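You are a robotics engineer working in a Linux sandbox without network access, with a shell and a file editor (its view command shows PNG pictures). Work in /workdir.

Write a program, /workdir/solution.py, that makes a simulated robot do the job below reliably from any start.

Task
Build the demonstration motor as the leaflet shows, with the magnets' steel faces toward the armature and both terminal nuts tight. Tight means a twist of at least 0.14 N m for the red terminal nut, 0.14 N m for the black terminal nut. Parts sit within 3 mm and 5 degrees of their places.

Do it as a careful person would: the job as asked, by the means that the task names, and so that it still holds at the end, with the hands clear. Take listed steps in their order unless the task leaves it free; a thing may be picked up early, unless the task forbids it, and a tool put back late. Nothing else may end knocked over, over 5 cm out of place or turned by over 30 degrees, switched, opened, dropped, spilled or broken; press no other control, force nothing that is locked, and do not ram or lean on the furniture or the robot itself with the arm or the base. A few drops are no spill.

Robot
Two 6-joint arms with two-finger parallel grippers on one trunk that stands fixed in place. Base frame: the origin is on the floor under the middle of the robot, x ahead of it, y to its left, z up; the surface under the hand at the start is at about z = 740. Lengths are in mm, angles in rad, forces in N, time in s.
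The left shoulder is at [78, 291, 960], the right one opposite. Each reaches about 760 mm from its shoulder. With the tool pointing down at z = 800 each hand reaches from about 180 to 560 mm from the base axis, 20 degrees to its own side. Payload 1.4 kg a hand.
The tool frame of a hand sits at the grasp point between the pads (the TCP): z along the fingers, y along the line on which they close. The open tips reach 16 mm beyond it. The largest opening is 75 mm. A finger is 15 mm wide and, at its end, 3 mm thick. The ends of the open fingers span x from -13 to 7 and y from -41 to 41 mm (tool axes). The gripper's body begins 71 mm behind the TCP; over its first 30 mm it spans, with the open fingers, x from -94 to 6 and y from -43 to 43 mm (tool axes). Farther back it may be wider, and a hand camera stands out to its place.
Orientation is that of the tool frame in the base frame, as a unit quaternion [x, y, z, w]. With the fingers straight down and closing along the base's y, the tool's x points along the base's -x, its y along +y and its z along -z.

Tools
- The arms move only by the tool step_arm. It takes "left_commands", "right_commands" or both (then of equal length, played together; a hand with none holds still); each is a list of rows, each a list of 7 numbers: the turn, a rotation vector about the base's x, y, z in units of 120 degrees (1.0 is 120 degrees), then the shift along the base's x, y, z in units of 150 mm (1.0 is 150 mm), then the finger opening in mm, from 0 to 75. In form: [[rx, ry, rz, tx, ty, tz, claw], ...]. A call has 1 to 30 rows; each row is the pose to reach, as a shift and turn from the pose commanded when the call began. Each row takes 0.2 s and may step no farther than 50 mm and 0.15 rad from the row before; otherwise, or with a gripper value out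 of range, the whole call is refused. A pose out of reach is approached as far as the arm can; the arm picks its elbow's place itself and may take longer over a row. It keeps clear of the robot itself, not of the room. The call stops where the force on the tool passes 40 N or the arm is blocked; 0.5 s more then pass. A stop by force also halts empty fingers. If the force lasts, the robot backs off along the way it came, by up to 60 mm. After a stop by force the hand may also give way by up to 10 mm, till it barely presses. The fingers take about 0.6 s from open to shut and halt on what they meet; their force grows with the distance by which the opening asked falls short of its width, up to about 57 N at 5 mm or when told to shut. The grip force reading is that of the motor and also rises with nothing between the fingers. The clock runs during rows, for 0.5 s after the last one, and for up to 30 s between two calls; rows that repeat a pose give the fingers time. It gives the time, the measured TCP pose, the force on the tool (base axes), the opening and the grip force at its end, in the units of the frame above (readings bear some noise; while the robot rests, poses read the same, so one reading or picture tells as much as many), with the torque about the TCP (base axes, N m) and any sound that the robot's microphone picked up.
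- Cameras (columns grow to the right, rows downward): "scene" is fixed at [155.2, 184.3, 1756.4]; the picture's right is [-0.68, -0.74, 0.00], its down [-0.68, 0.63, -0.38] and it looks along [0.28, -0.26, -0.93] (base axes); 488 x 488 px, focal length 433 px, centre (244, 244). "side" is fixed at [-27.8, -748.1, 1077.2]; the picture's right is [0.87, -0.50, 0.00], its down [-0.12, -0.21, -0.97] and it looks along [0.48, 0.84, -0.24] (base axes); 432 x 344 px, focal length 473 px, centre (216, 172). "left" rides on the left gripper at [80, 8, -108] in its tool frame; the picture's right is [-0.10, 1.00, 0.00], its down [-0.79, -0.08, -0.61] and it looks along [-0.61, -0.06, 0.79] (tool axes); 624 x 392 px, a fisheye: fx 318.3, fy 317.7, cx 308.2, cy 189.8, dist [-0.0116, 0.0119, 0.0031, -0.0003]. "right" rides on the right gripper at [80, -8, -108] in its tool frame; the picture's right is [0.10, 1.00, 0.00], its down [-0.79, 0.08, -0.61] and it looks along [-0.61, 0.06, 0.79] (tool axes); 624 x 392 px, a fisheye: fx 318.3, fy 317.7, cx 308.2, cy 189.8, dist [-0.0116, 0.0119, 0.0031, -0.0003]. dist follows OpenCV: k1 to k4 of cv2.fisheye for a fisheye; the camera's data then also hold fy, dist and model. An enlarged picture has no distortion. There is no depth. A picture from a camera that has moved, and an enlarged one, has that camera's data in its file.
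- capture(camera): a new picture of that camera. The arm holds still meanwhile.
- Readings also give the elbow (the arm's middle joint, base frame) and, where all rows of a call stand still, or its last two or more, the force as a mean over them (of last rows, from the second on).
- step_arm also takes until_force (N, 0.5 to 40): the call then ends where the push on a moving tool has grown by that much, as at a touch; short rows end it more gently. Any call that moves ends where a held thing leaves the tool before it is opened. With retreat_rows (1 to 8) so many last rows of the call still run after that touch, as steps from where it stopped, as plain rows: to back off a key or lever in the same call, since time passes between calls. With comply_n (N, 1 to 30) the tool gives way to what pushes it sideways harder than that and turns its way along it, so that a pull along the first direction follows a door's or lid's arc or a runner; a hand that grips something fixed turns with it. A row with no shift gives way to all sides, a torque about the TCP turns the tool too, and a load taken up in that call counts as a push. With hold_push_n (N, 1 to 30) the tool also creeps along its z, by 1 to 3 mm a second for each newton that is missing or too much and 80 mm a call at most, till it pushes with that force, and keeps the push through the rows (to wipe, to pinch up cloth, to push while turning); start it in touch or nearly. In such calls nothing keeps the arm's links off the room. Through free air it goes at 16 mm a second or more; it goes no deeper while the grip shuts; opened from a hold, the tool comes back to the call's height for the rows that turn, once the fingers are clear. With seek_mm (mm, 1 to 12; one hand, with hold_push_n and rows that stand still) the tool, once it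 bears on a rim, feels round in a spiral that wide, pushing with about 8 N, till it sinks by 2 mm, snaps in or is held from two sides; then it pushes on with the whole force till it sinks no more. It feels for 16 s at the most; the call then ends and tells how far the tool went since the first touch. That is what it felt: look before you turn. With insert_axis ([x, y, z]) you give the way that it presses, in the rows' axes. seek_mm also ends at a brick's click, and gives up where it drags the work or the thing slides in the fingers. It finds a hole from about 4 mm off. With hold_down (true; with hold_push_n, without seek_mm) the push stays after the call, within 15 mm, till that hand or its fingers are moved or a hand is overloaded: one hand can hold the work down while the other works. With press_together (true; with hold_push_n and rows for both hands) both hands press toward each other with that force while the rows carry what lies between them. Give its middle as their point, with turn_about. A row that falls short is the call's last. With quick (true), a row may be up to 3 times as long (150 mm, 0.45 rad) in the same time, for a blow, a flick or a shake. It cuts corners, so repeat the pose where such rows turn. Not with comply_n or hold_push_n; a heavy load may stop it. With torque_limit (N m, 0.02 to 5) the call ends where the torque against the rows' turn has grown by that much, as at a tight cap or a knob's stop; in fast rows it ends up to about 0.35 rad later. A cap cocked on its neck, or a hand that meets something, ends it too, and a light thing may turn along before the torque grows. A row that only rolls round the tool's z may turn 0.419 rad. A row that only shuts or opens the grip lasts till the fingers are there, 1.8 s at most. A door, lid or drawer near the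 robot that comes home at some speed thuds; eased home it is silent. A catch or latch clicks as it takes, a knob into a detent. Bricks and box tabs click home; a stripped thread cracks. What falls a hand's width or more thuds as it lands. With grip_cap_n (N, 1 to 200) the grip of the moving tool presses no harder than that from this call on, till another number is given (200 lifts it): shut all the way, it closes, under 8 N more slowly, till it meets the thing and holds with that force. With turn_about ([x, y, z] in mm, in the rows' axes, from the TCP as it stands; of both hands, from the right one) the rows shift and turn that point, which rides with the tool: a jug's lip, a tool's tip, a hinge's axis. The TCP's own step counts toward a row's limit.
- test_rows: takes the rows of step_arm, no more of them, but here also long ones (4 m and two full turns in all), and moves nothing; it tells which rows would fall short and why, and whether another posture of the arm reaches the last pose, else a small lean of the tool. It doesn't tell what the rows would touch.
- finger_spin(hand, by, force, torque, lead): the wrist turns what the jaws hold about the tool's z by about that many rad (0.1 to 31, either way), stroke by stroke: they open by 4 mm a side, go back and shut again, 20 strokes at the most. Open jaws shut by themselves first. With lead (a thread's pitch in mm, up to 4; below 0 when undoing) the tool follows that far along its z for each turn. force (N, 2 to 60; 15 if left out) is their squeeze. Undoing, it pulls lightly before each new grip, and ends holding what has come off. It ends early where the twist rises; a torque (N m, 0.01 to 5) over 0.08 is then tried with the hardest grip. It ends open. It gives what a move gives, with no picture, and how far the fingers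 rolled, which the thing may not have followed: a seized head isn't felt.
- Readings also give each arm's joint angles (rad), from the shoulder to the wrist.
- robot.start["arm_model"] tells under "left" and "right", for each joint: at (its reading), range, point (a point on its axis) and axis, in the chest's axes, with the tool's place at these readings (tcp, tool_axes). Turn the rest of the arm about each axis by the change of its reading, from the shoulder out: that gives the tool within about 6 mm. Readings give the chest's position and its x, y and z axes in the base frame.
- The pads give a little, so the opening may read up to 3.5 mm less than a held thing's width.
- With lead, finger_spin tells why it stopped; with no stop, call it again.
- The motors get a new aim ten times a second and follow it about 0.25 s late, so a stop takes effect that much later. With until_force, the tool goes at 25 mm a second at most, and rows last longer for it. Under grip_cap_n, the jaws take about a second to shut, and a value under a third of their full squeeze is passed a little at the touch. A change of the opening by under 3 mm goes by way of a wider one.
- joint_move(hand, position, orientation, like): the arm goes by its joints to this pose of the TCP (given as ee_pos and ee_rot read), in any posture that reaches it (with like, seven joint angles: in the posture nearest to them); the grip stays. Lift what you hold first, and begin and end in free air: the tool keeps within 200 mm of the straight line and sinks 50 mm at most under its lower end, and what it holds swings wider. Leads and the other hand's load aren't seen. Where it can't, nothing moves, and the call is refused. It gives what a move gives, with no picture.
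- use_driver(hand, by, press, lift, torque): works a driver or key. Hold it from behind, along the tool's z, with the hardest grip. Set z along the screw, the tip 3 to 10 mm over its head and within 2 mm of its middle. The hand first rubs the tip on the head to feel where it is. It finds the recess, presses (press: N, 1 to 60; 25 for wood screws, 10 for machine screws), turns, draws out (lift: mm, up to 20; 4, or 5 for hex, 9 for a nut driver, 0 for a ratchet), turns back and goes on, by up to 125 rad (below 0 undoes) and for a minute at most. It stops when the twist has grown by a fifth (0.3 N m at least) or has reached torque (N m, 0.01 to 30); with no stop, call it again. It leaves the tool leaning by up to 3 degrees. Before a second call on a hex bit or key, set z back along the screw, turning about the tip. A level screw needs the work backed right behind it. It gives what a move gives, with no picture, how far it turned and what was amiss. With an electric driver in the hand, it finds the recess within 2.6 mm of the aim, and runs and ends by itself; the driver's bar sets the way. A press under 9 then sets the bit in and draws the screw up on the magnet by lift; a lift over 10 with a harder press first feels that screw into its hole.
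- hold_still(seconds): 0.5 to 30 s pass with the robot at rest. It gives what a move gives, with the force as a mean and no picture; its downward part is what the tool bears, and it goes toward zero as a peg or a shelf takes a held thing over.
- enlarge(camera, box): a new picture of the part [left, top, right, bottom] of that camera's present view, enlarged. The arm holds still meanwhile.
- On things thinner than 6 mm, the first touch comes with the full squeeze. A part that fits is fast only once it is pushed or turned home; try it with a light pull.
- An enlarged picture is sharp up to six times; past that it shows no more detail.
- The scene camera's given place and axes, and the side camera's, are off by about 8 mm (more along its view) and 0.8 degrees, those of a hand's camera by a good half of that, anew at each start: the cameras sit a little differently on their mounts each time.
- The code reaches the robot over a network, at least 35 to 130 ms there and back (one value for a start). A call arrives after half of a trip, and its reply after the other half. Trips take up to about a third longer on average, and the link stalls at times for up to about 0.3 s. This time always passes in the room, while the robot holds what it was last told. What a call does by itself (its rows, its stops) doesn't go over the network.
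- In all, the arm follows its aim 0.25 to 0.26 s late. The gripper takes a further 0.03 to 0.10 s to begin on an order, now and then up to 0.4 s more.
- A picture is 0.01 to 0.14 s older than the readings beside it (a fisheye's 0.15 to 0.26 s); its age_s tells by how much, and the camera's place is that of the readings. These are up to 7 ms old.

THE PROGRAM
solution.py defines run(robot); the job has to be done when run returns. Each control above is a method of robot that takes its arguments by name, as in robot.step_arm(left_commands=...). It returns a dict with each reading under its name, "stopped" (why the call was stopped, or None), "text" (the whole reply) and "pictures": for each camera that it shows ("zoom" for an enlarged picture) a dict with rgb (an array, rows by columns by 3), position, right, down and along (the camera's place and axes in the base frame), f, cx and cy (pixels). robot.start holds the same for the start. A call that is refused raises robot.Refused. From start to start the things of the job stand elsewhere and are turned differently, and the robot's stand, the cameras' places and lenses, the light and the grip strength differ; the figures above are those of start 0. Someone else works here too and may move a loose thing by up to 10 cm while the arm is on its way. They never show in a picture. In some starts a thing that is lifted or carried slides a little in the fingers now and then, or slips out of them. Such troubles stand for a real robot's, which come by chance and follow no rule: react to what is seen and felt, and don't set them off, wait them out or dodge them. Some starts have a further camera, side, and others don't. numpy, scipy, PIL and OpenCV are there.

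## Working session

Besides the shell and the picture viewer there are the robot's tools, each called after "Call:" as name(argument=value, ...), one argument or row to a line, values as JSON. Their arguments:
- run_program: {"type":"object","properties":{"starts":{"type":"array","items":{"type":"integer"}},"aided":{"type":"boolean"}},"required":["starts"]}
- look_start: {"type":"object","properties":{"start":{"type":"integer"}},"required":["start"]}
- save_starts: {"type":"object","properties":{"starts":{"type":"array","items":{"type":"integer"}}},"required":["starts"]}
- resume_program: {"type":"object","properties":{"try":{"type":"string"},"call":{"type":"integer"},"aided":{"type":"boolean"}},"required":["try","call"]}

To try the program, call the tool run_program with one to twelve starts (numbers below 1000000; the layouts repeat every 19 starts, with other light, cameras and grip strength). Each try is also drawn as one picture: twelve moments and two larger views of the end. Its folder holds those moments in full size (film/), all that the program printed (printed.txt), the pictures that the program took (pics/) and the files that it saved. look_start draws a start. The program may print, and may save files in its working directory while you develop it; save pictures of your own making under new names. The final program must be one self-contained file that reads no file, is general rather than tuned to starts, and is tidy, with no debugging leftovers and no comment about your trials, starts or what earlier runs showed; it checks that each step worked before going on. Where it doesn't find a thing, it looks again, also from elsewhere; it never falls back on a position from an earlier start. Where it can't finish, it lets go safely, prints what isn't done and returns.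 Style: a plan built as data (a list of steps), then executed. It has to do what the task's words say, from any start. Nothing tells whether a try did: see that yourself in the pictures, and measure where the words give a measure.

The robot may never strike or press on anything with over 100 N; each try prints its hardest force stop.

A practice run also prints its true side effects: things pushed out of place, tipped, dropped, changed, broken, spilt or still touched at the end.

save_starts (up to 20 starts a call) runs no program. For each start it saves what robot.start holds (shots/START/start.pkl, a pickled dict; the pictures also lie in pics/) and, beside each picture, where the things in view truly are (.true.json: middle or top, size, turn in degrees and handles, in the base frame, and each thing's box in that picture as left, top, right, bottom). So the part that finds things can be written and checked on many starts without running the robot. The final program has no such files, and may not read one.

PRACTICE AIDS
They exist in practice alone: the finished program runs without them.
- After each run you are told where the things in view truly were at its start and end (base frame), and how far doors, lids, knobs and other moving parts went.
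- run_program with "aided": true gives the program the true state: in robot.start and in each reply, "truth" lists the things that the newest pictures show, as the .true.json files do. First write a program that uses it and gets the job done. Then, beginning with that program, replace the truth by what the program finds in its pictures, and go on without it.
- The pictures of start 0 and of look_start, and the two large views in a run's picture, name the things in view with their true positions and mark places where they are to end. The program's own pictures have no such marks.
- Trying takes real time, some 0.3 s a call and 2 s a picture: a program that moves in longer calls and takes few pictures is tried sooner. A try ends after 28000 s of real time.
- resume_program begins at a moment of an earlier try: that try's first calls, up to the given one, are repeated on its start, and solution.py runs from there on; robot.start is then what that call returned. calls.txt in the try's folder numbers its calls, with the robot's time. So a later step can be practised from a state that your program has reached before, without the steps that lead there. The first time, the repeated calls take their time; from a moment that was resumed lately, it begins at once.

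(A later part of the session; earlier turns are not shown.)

View /workdir/pics/m1.png

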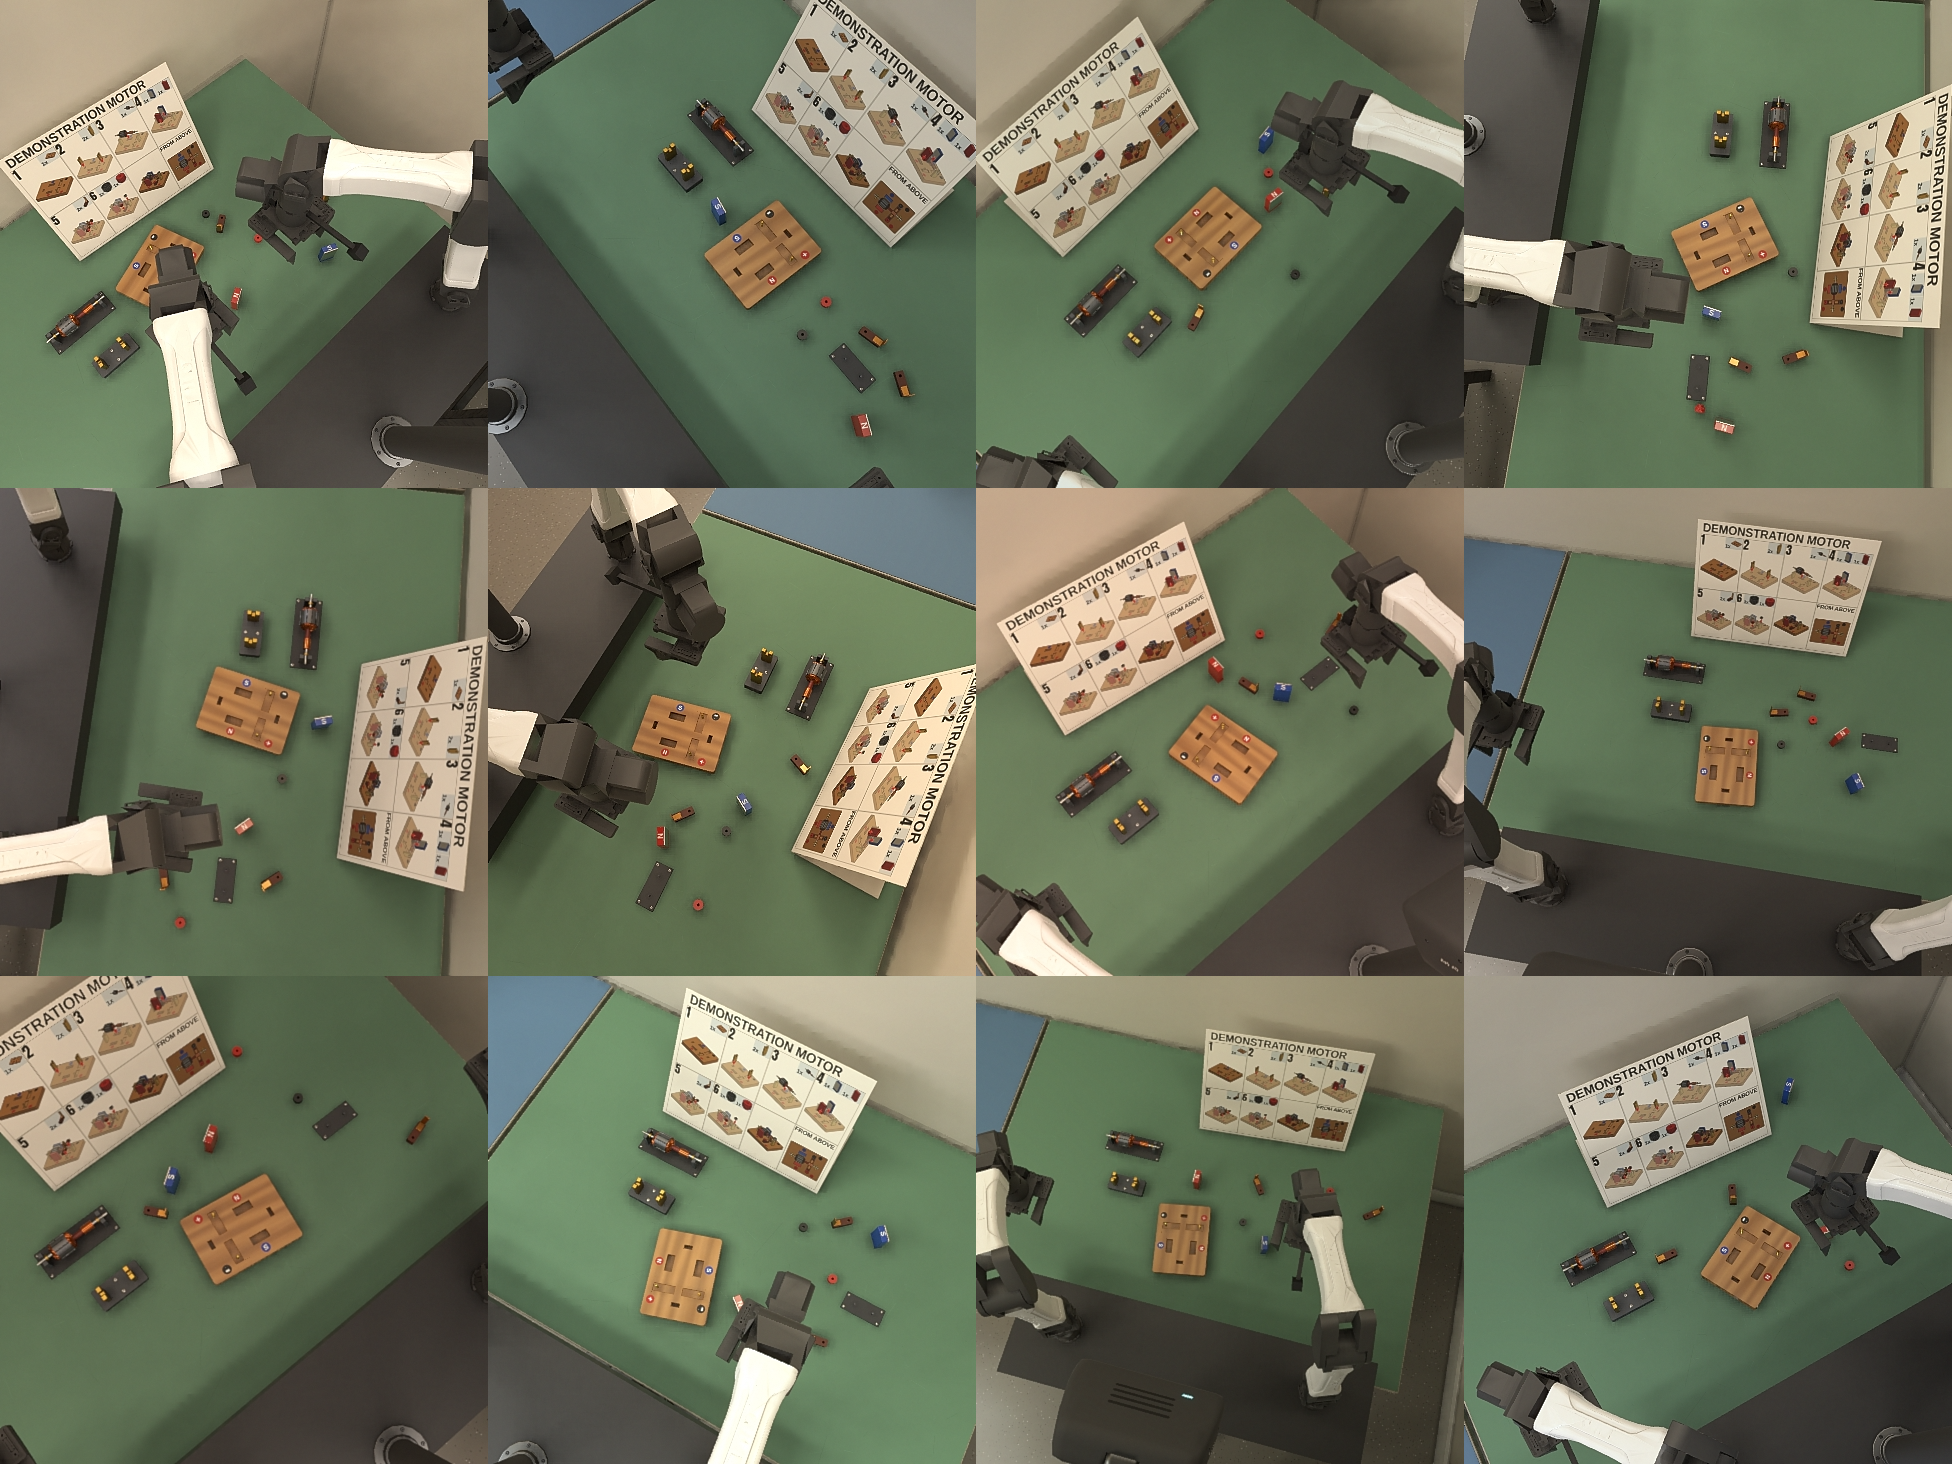

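```bash
cd /workdir; cat > solution.py <<'EOF'
import numpy as np
def run(robot):
    print([m for m in dir(robot) if not m.startswith('_')])
    for box in ([220,25,425,170],[228,50,300,110],[280,50,352,110],[345,55,417,120],[225,95,297,155],[280,100,352,160],[335,110,407,170],[220,230,310,320],[170,150,260,240],[300,180,400,310]):
        r=robot.enlarge(camera='scene',box=box)
        z=r['pictures']['zoom']
        print(box,{k:(v if k!='rgb' else v.shape) for k,v in z.items()})
    print(r['text'])
    for cam,box in (('side',[0,0,432,344]),):
        r=robot.enlarge(camera=cam,box=box)
        z=r['pictures']['zoom']
        print(box,{k:(v if k!='rgb' else v.shape) for k,v in z.items()})
EOF
```

```text
(no output)
```

Call:
run_program(
  starts=[7],
  aided=true,
)

```text
start 7: the program ran to its end; ended at 1 s after 11 calls; force stops 0; side effects: none; picture: runs/002_start7/film.png
truly, at the start (base frame, mm): motor base middle [398.0, -11.0, 760.0], turned 4.0 degrees; armature middle [640.0, 165.0, 774.0], turned -90.0 degrees; bearing post middle [520.0, 180.0, 771.0], turned -90.0 degrees; red field magnet middle [508.0, -272.0, 770.0], turned -46.0 degrees; brush holder middle [618.0, -187.0, 762.0], turned -8.0 degrees; bearing post middle [520.0, 120.0, 771.0], turned -90.0 degrees; blue field magnet middle [396.0, -314.0, 770.0], turned -153.0 degrees; brush holder middle [559.0, -122.0, 762.0], turned 11.0 degrees; red terminal nut middle [551.0, -209.0, 747.0], turned 174.0 degrees; black terminal nut middle [474.0, -136.0, 747.0], turned -135.0 degrees
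truly, at the end (base frame, mm): motor base middle [398.0, -11.0, 760.0], turned 4.0 degrees; armature middle [640.0, 165.0, 774.0], turned -90.0 degrees; bearing post middle [520.0, 180.0, 771.0], turned -90.0 degrees; red field magnet middle [508.0, -272.0, 770.0], turned -46.0 degrees; brush holder middle [618.0, -187.0, 762.0], turned -8.0 degrees; bearing post middle [520.0, 120.0, 771.0], turned -90.0 degrees; blue field magnet middle [396.0, -314.0, 770.0], turned -153.0 degrees; brush holder middle [559.0, -122.0, 762.0], turned 11.0 degrees; red terminal nut middle [551.0, -209.0, 747.0], turned 174.0 degrees; black terminal nut middle [474.0, -136.0, 747.0], turned -135.0 degrees
   -8.9, 1823.5]), 'right': array([ 0.1674, -0.9859,  0.    ]), 'down': array([-0.934 , -0.1586, -0.3203]), 'along': array([ 0.3158,  0.0536, -0.9473]), 'f': 3088.0, 'cx': -244.0, 'cy': 1355.6, 'age_s': 0.021, 'rgb': (488, 488, 3)}
[345, 55, 417, 120] {'position': array([  91.8,   -8.9, 1823.5]), 'right': array([ 0.1674, -0.9859,  0.    ]), 'down': array([-0.934 , -0.1586, -0.3203]), 'along': array([ 0.3158,  0.0536, -0.9473]), 'f': 3088.0, 'cx': -684.6, 'cy': 1304.7, 'age_s': 0.015, 'rgb': (488, 488, 3)}
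[225, 95, 297, 155] {'position': array([  91.8,   -8.9, 1823.5]), 'right': array([ 0.1674, -0.9859,  0.    ]), 'down': array([-0.934 , -0.1586, -0.3203]), 'along': array([ 0.3158,  0.0536, -0.9473]), 'f': 3088.0, 'cx': 128.8, 'cy': 1050.6, 'age_s': 0.031, 'rgb': (488, 488, 3)}
[280, 100, 352, 160] {'position': array([  91.8,   -8.9, 1823.5]), 'right': array([ 0.1674, -0.9859,  0.    ]), 'down': array([-0.934 , -0.1586, -0.3203]), 'along': array([ 0.3158,  0.0536, -0.9473]), 'f': 3088.0, 'cx': -244.0, 'cy': 1016.7, 'age_s': 0.024, 'rgb': (488, 488, 3)}
[335, 110, 407, 170] {'position': array([  91.8,   -8.9, 1823.5]), 'right': array([ 0.1674, -0.9859,  0.    ]), 'down': array([-0.934 , -0.1586, -0.3203]), 'along': array([ 0.3158,  0.0536, -0.9473]), 'f': 3088.0, 'cx': -616.8, 'cy': 948.9, 'age_s': 0.018, 'rgb': (488, 488, 3)}
[220, 230, 310, 320] {'position': array([  91.8,   -8.9, 1823.5]), 'right': array([ 0.1674, -0.9859,  0.    ]), 'down': array([-0.934 , -0.1586, -0.3203]), 'along': array([ 0.3158,  0.0536, -0.9473]), 'f': 2470.4, 'cx': 130.1, 'cy': 75.9, 'age_s': 0.044, 'rgb': (488, 488, 3)}
[170, 150, 260, 240] {'position': array([  91.8,   -8.9, 1823.5]), 'right': array([ 0.1674, -0.9859,  0.    ]), 'down': array([-0.934 , -0.1586, -0.3203]), 'along': array([ 0.3158,  0.0536, -0.9473]), 'f': 2470.4, 'cx': 401.2, 'cy': 509.7, 'age_s': 0.038, 'rgb': (488, 488, 3)}
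[300, 180, 400, 310] {'position': array([  91.8,   -8.9, 1823.5]), 'right': array([ 0.1674, -0.9859,  0.    ]), 'down': array([-0.934 , -0.1586, -0.3203]), 'along': array([ 0.3158,  0.0536, -0.9473]), 'f': 1710.3, 'cx': -153.9, 'cy': 240.2, 'age_s': 0.031, 'rgb': (488, 488, 3)}
3.75 times; it has an f, cx and cy of its own
[0, 0, 432, 344] {'position': array([ 548.4,  847.6, 1187.3]), 'right': array([-0.9998,  0.0222,  0.    ]), 'down': array([ 0.0073,  0.3294, -0.9442]), 'along': array([-0.0209, -0.9439, -0.3295]), 'f': 472.6, 'cx': 216.0, 'cy': 172.0, 'age_s': 0.02, 'rgb': (344, 432, 3)}
```

```bash
cd /workdir; ls -R runs/002_start7; head -c 1200 runs/002_start7/printed.txt; cat runs/002_start7/calls.txt; cat > mont.py <<'EOF'
import sys
from PIL import Image
def mont(files,out,cols=3,scale=1):
    ims=[Image.open(f).convert('RGB') for f in files]
    ims=[i.resize((int(i.width*scale),int(i.height*scale)),Image.LANCZOS) for i in ims]
    w=max(i.width for i in ims);h=max(i.height for i in ims)
    rows=(len(ims)+cols-1)//cols
    W=Image.new('RGB',(w*cols,h*rows))
    for k,i in enumerate(ims): W.paste(i,((k%cols)*w,(k//cols)*h))
    W.save(out)
if __name__=='__main__':
    mont(sys.argv[4:],sys.argv[1],int(sys.argv[2]),float(sys.argv[3]))
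EOF
python3 mont.py pics/m.png 3 1.3 $(ls runs/002_start7/pics/*zoom*.png | sed -n 2,10p)
```

```text
runs/002_start7:
calls.txt
film
film.png
pics
printed.txt
solution.py

runs/002_start7/film:
00_0s.png
01_0s.png
02_0s.png
03_0s.png
04_0s.png
05_0s.png
06_1s.png
07_1s.png
08_1s.png
09_1s.png
10_1s.png
11_1s.png

runs/002_start7/pics:
000_left.json
000_left.png
000_right.json
000_right.png
000_scene.json
000_scene.png
000_side.json
000_side.png
001_zoom.json
001_zoom.png
002_zoom.json
002_zoom.png
003_zoom.json
003_zoom.png
004_zoom.json
004_zoom.png
005_zoom.json
005_zoom.png
006_zoom.json
006_zoom.png
007_zoom.json
007_zoom.png
008_zoom.json
008_zoom.png
009_zoom.json
009_zoom.png
010_zoom.json
010_zoom.png
011_zoom.json
011_zoom.png
['Refused', 'start']
[220, 25, 425, 170] {'position': array([  91.8,   -8.9, 1823.5]), 'right': array([ 0.1674, -0.9859,  0.    ]), 'down': array([-0.934 , -0.1586, -0.3203]), 'along': array([ 0.3158,  0.0536, -0.9473]), 'f': 1084.6, 'cx': 57.1, 'cy': 580.8, 'age_s': 0.045, 'rgb': (488, 488, 3)}
[228, 50, 300, 110] {'position': array([  91.8,   -8.9, 1823.5]), 'right': array([ 0.1674, -0.9859,  0.    ]), 'down': array([-0.934 , -0.1586, -0.3203]), 'along': array([ 0.3158,  0.0536, -0.9473]), 'f': 3088.0, 'cx': 108.4, 'cy': 1355.6, 'age_s': 0.038, 'rgb': (488, 488, 3)}
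[280, 50, 352, 110] {'position': array([  91.8,   -8.9, 1823.5]), 'right': array([ 0.1674, -0.9859,  0.    ]), 'down': array([-0.934 , -0.1586, -0.3203]), 'along': array([ 0.3158,  0.0536, -0.9473]), 'f': 3088.0, 'cx': -244.0, 'cy': 1355.6, 'age_s': 0.021, 'rgb': (488, 488, 3)}
[345, 55, 417, 120] {'position': array([  91.8,   -8.9, 1823.5]), 'right': array([ 0.1674, -0.9859,  0.    ]), 'down': array([-0.934 , -0.1586, -0.3203]), 'along': array([ 0.3158,  0.0536, -0.9473]), 'f': 3088.0, 'cx': -684.6, 'cy': 1304.7, 'age_s': 0.015, 'rgb': (488, 488, 3)}
[225, 95, 297, 155] {'position': array([  91.8,   -8.9, 1823.5]), '1 0.1 s enlarge
2 0.1 s enlarge
3 0.2 s enlarge
4 0.2 s enlarge
5 0.3 s enlarge
6 0.3 s enlarge
7 0.4 s enlarge
8 0.5 s enlarge
9 0.5 s enlarge
10 0.6 s enlarge
11 0.6 s enlarge
```

View /workdir/pics/m.png

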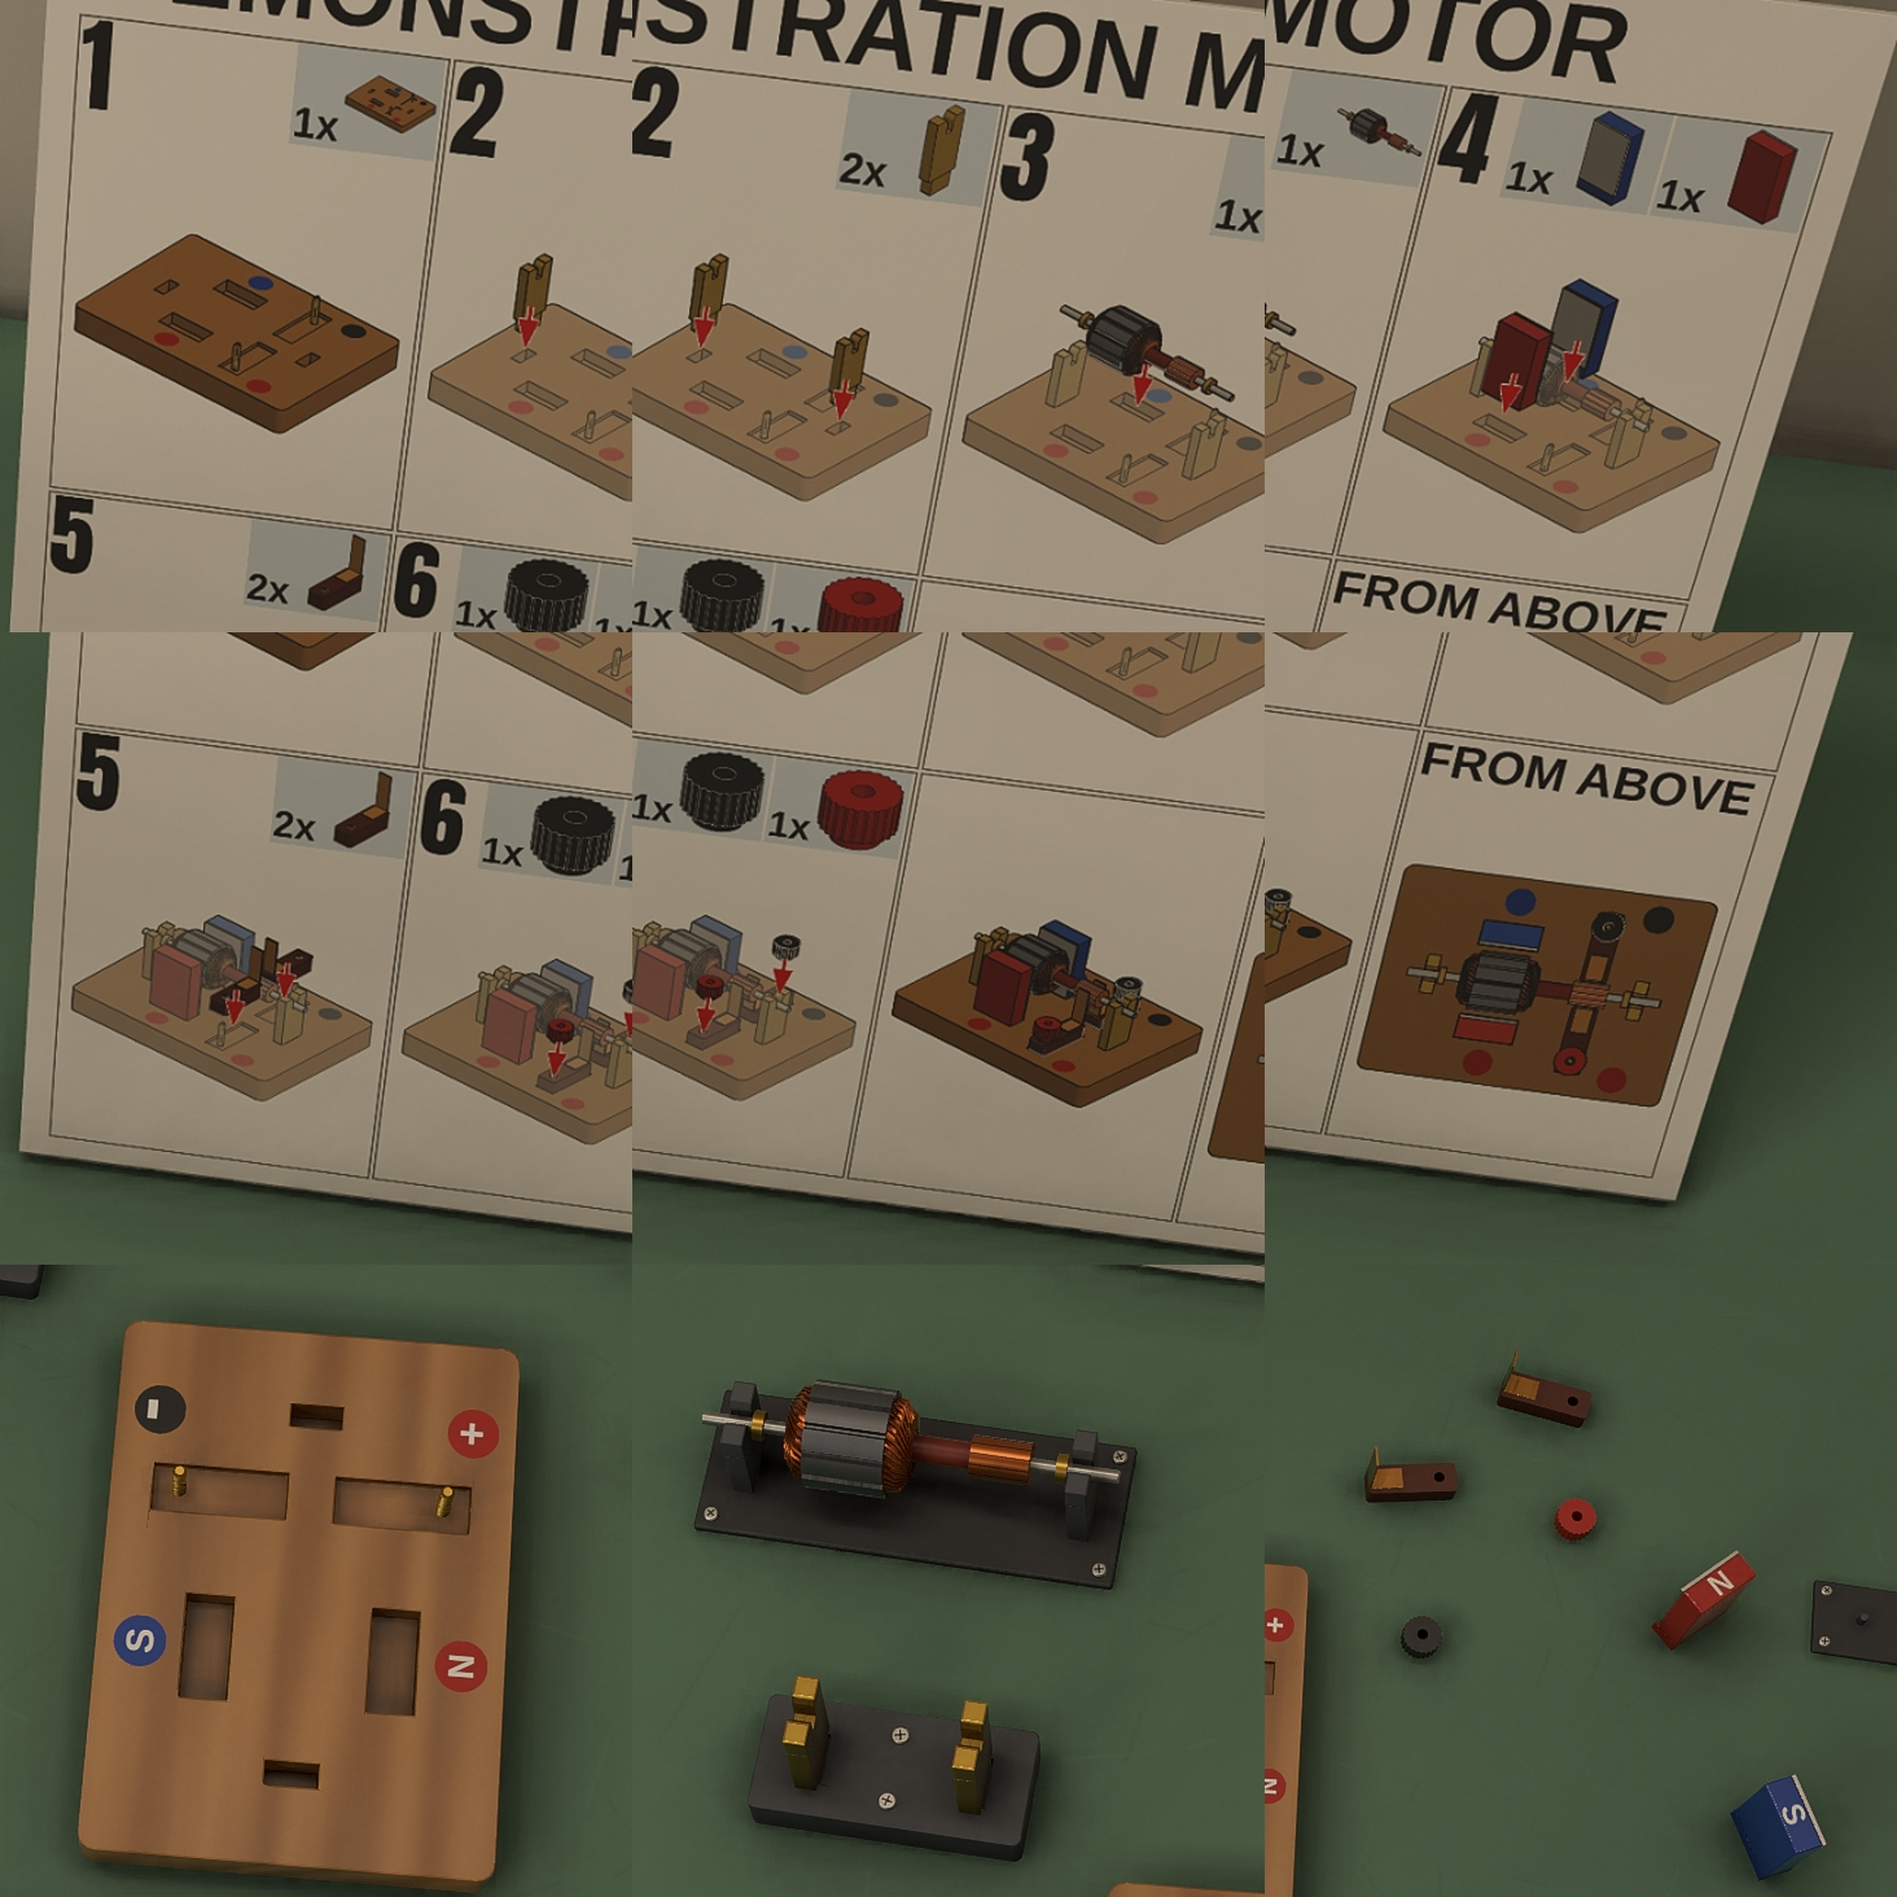

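```bash
cd /workdir
python3 -c "
import pickle,numpy as np
np.set_printoptions(precision=2,suppress=True)
from scipy.spatial.transform import Rotation as R
for s in (0,1,5,7):
  d=pickle.load(open(f'shots/{s}/start.pkl','rb'))
  for h in ('left','right'):
    m=d['arm_model'][h]
    # bring to zero configuration
    P=np.array(m['point']);A=np.array(m['axis']);tcp=np.array(m['tcp']);T=np.array(m['tool_axes'])
    for j in range(7):
        if j==2: continue
        r=R.from_rotvec(-A[j]/np.linalg.norm(A[j])*m['at'][j]).as_matrix()
        P[j+1:]=(P[j+1:]-P[j])@r.T+P[j];A[j+1:]=A[j+1:]@r.T;tcp=r@(tcp-P[j])+P[j];T=T@r.T
    print(s,h,P.round(1).tolist(),A.round(3).tolist(),tcp,T.round(3).tolist())
"
cat > solution.py <<'EOF'
import numpy as np, time, pickle
from scipy.spatial.transform import Rotation as R
def run(robot):
    r=robot.start
    cmd={h:(np.array(r[h+'_ee_pos']),R.from_quat(r[h+'_ee_rot'])) for h in('left','right')}
    log=[]
    def rot(yaw,pitch=0):
        return R.from_euler('z',yaw,degrees=True)*R.from_euler('y',-pitch,degrees=True)*R.from_quat([0,1,0,0])
    def move(h,p,q,op=75,v=30,show=False,**k):
        p0,q0=cmd[h];p=np.array(p,float);dr=(q*q0.inv()).as_rotvec()
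        n=int(max(1,np.ceil(np.linalg.norm(p-p0)/v),np.ceil(np.linalg.norm(dr)/0.12)))
        rows=[list(dr*(i+1)/n/np.radians(120))+list((p-p0)*(i+1)/n/150)+[op] for i in range(n)]
        t=time.time()
        r=robot.step_arm(**{h+'_commands':rows},**k)
        cmd[h]=(p,q)
        e=(R.from_quat(r[h+'_ee_rot'])*q.inv()).as_rotvec(degrees=True)
        print(h,p,'err',np.round(np.array(r[h+'_ee_pos'])-p,1),e.round(2),'F',r[h+'_force'],r[h+'_moment'],r['stopped'],'t',r['time'],'q',r[h+'_joint angles'],list(r['pictures']),round(time.time()-t,2))
        if show: print(r['text'],list(r))
        return r
    def pic(cam,box=None):
        r=robot.capture(camera=cam) if box is None else robot.enlarge(camera=cam,box=box)
        log.append((cam,box,r));return r
    move('right',[400,-100,900],rot(40),show=True)
    print(pic('right')['text'])
    move('right',[400,-20,850],rot(40))
    pic('right');print(pic('right',[150,0,470,240])['text'])
    move('right',[400,-20,810],rot(40))
    pic('right');pic('right',[150,0,470,240])
    print('small steps')
    for dx in (1,2,3,4,5,6,8,10,8,6,4,2,0,-2,-4,-6):
        move('right',[400+dx,-20,810],rot(40))
    for dx in (1,2,3,4,6,8,10,8,6,4,2,0,-2,-4,-6):
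        move('right',[400,-20+dx,810],rot(40))
    for dx in (1,2,3,4,6,8,10,8,6,4,2,0,-2,-4,-6):
        move('right',[400,-20,815+dx],rot(40))
    print(robot.hold_still(seconds=3)['text'])
    print(robot.test_rows(right_commands=[[0,0,0,2,0,0,75]]))
    move('right',[400,-20,830],rot(0),op=20)
    pic('right');pic('right',[150,0,470,240])
    move('right',[400,-20,830],rot(0,30),op=0)
    pic('right');pic('right',[150,0,470,240])
    pic('side');pic('side',[200,100,400,260]);pic('scene')
    pickle.dump(log,open('log.pkl','wb'))
EOF
```

```text
0 left [[60.0, 300.0, -40.9], [80.0, 300.0, -0.0], [80.0, 300.0, -0.0], [80.0, 300.0, 264.0], [20.0, 300.0, 509.0], [-19.5, 300.0, 583.0], [20.0, 264.6, 583.0]] [[0.0, 0.0, -1.0], [-0.0, 1.0, 0.0], [0.0, 0.0, 0.0], [-0.0, 1.0, -0.0], [-0.0, 1.0, -0.0], [-1.0, -0.0, 0.0], [-0.0, 1.0, -0.0]] [ 64.   133.67 583.01] [[1.0, 0.0, -0.0], [0.0, 0.0, 1.0], [0.0, -1.0, 0.0]]
0 right [[60.0, -300.0, -40.9], [80.0, -300.0, -0.0], [80.0, -300.0, -0.0], [80.0, -300.0, 264.0], [20.0, -300.0, 509.0], [-19.5, -300.0, 583.1], [20.0, -264.7, 583.0]] [[0.0, 0.0, 1.0], [0.0, 1.0, 0.0], [0.0, 0.0, 0.0], [0.0, 1.0, -0.0], [0.0, 1.0, -0.0], [1.0, -0.0, -0.0], [0.0, 1.0, -0.0]] [  64.01 -133.74  583.  ] [[1.0, -0.0, 0.0], [0.0, -0.0, -1.0], [0.0, 1.0, -0.0]]
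1 left [[60.0, 300.0, -40.9], [80.0, 299.9, 0.0], [80.0, 299.9, 0.0], [80.1, 300.0, 264.0], [20.1, 300.0, 509.0], [-19.4, 300.0, 583.0], [20.1, 264.7, 583.0]] [[0.0, 0.0, -1.0], [-0.0, 1.0, 0.0], [0.0, 0.0, 0.0], [-0.0, 1.0, -0.0], [-0.0, 1.0, 0.0], [-1.0, -0.0, 0.0], [-0.0, 1.0, -0.0]] [ 64.15 133.75 582.96] [[1.0, 0.0, -0.0], [0.0, 0.0, 1.0], [0.0, -1.0, 0.0]]
1 right [[60.0, -300.0, -40.9], [80.0, -300.0, -0.0], [80.0, -300.0, -0.0], [80.0, -299.9, 264.0], [19.9, -300.0, 509.0], [-19.6, -300.0, 583.0], [20.0, -264.6, 583.0]] [[0.0, 0.0, 1.0], [0.0, 1.0, 0.0], [0.0, 0.0, 0.0], [0.0, 1.0, -0.0], [0.0, 1.0, 0.0], [1.0, -0.0, -0.0], [0.0, 1.0, -0.0]] [  63.96 -133.64  583.  ] [[1.0, -0.0, -0.0], [-0.0, -0.0, -1.0], [0.0, 1.0, -0.0]]
5 left [[60.0, 300.0, -40.9], [80.1, 300.0, 0.0], [80.1, 300.0, 0.0], [80.0, 299.9, 264.0], [20.0, 300.0, 509.0], [-19.5, 300.0, 583.0], [20.1, 264.7, 583.1]] [[0.0, 0.0, -1.0], [-0.0, 1.0, 0.0], [0.0, 0.0, 0.0], [-0.0, 1.0, -0.0], [-0.0, 1.0, -0.0], [-1.0, -0.0, 0.0], [-0.0, 1.0, -0.0]] [ 64.06 133.69 583.02] [[1.0, 0.0, -0.0], [0.0, 0.0, 1.0], [0.0, -1.0, 0.0]]
5 right [[60.0, -300.0, -40.9], [80.0, -300.0, 0.0], [80.0, -300.0, 0.0], [79.9, -300.0, 264.0], [19.9, -300.0, 509.1], [-19.5, -300.0, 583.1], [20.0, -264.7, 583.1]] [[0.0, 0.0, 1.0], [0.0, 1.0, 0.0], [0.0, 0.0, 0.0], [0.0, 1.0, -0.0], [0.0, 1.0, 0.0], [1.0, -0.0, 0.0], [0.0, 1.0, 0.0]] [  64.   -133.74  583.1 ] [[1.0, -0.0, 0.0], [0.0, 0.0, -1.0], [0.0, 1.0, 0.0]]
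7 left [[60.0, 300.0, -40.9], [80.0, 299.9, 0.0], [80.0, 299.9, 0.0], [80.0, 299.9, 264.0], [20.1, 300.0, 509.0], [-19.4, 300.1, 583.0], [20.0, 264.8, 582.9]] [[0.0, 0.0, -1.0], [-0.0, 1.0, 0.0], [0.0, 0.0, 0.0], [-0.0, 1.0, -0.0], [-0.0, 1.0, -0.0], [-1.0, -0.0, -0.0], [-0.0, 1.0, -0.0]] [ 64.08 133.78 582.88] [[1.0, 0.0, 0.0], [-0.0, 0.0, 1.0], [0.0, -1.0, 0.0]]
7 right [[60.0, -300.0, -40.9], [80.0, -299.9, -0.0], [80.0, -299.9, -0.0], [80.0, -300.0, 264.0], [20.0, -300.0, 508.9], [-19.5, -300.0, 582.9], [20.0, -264.7, 582.9]] [[0.0, 0.0, 1.0], [-0.0, 1.0, 0.0], [0.0, 0.0, 0.0], [-0.0, 1.0, -0.0], [-0.0, 1.0, -0.0], [1.0, 0.0, -0.0], [-0.0, 1.0, -0.0]] [  63.89 -133.66  582.94] [[1.0, 0.0, -0.0], [-0.0, -0.0, -1.0], [-0.0, 1.0, -0.0]]
```

Call:
run_program(
  starts=[7],
  aided=true,
)

```text
start 7: the program ran to its end; ended at 49 s after 65 calls; force stops 0; side effects: none; picture: runs/003_start7/film.png
truly, at the start (base frame, mm): motor base middle [398.0, -11.0, 760.0], turned 4.0 degrees; armature middle [640.0, 165.0, 774.0], turned -90.0 degrees; bearing post middle [520.0, 180.0, 771.0], turned -90.0 degrees; red field magnet middle [508.0, -272.0, 770.0], turned -46.0 degrees; brush holder middle [618.0, -187.0, 762.0], turned -8.0 degrees; bearing post middle [520.0, 120.0, 771.0], turned -90.0 degrees; blue field magnet middle [396.0, -314.0, 770.0], turned -153.0 degrees; brush holder middle [559.0, -122.0, 762.0], turned 11.0 degrees; red terminal nut middle [551.0, -209.0, 747.0], turned 174.0 degrees; black terminal nut middle [474.0, -136.0, 747.0], turned -135.0 degrees
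truly, at the end (base frame, mm): motor base middle [398.0, -11.0, 760.0], turned 4.0 degrees; armature middle [640.0, 165.0, 774.0], turned -90.0 degrees; bearing post middle [520.0, 180.0, 771.0], turned -90.0 degrees; red field magnet middle [508.0, -272.0, 770.0], turned -46.0 degrees; brush holder middle [618.0, -187.0, 762.0], turned -8.0 degrees; bearing post middle [520.0, 120.0, 771.0], turned -90.0 degrees; blue field magnet middle [396.0, -314.0, 770.0], turned -153.0 degrees; brush holder middle [559.0, -122.0, 762.0], turned 11.0 degrees; red terminal nut middle [551.0, -209.0, 747.0], turned 174.0 degrees; black terminal nut middle [474.0, -136.0, 747.0], turned -135.0 degrees; leaflet middle [845.0, -71.0, 873.0], turned -90.0 degrees
les: [0.689, 0.97, 0.0, 1.068, 1.101, 1.567, -0.007]
right_elbow: [240.9, -146.7, 1112.0]
chest position: [0.1, 0.1, 959.8]
chest axes: [[1.0, 0.0, 0.0], [0.0, 1.0, 0.0], [0.0, 0.0, 1.0]]
{'stopped': None, 'text': 'right hand would fall short: row 1 (row 1: joint 4 at its end (1 is at the shoulder); short by 245.0 mm and 0.0 rad; no clear posture reaches the last pose from here)', 'right hand would fall short': 'row 1 (row 1: joint 4 at its end (1 is at the shoulder); short by 245.0 mm and 0.0 rad; no clear posture reaches the last pose from here)', 'truth': [{'name': 'motor base', 'centre': [398.0, -11.0, 760.0], 'size': [190.0, 140.0, 41.0], 'yaw': 4.0, 'tilt': 0, 'foot_top_z': [740.0, 781.0]}, {'name': 'armature', 'centre': [640.0, 165.0, 774.0], 'size': [156.0, 40.0, 40.0], 'yaw': -90.0, 'tilt': 11, 'foot_top_z': [751.0, 797.0]}, {'name': 'bearing post', 'centre': [520.0, 180.0, 771.0], 'size': [8.0, 26.0, 54.0], 'yaw': -90.0, 'tilt': 0, 'foot_top_z': [744.0, 798.0]}, {'name': 'red field magnet', 'centre': [508.0, -272.0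, 770.0], 'size': [36.0, 16.0, 60.0], 'yaw': -46.0, 'tilt': 0, 'foot_top_z': [740.0, 800.0]}, {'name': 'brush holder', 'centre': [618.0, -187.0, 762.0], 'size': [16.0, 46.0, 44.0], 'yaw': -8.0, 'tilt': 0, 'foot_top_z': [740.0, 784.0]}, {'name': 'bearing post', 'centre': [520.0, 120.0, 771.0], 'size': [8.0, 26.0, 54.0], 'yaw': -90.0, 'tilt': 0, 'foot_top_z': [744.0, 798.0]}, {'name': 'blue field magnet', 'centre': [396.0, -314.0, 770.0], 'size': [36.0, 16.0, 60.0], 'yaw': -153.0, 'tilt': 0, 'foot_top_z': [740.0, 800.0]}, {'name': 'brush holder', 'centre': [559.0, -122.0, 762.0], 'size': [16.0, 46.0, 44.0], 'yaw': 11.0, 'tilt': 0, 'foot_top_z': [740.0, 784.0]}, {'name': 'red terminal nut', 'centre': [551.0, -209.0, 747.0], 'size': [20.0, 20.0, 14.0], 'yaw': 174.0, 'tilt': 0, 'foot_top_z': [740.0, 754.0]}, {'name': 'black terminal nut', 'centre': [474.0, -136.0, 747.0], 'size': [20.0, 20.0, 14.0], 'yaw': -135.0, 'tilt': 0, 'foot_top_z': [740.0, 754.0]}, {'name': 'leaflet', 'centre': [845.0, -71.0, 873.0], 'size': [420.0, 193.0, 265.0], 'yaw': -90.0, 'tilt': 0, 'foot_top_z': [740.0, 1005.0]}], 'pictures': {}}
right [400. -20. 830.] err [ 0.1  1.9 -3. ] [-0.23  0.23  0.11] F [3.1, 1.7, 0.1] [-0.01, 0.01, 0.0] None t 47.3 q [0.634, 0.925, 0.0, 1.091, 1.129, 1.571, 0.632] [] 0.6
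right [400. -20. 830.] err [ 0.2 -0.7 -1.8] [0.05 0.57 0.25] F [1.7, 0.2, 0.2] [-0.01, 0.1, 0.03] None t 48.9 q [0.754, 0.55, 0.0, 1.766, 0.433, 1.911, 0.682] [] 0.52
```

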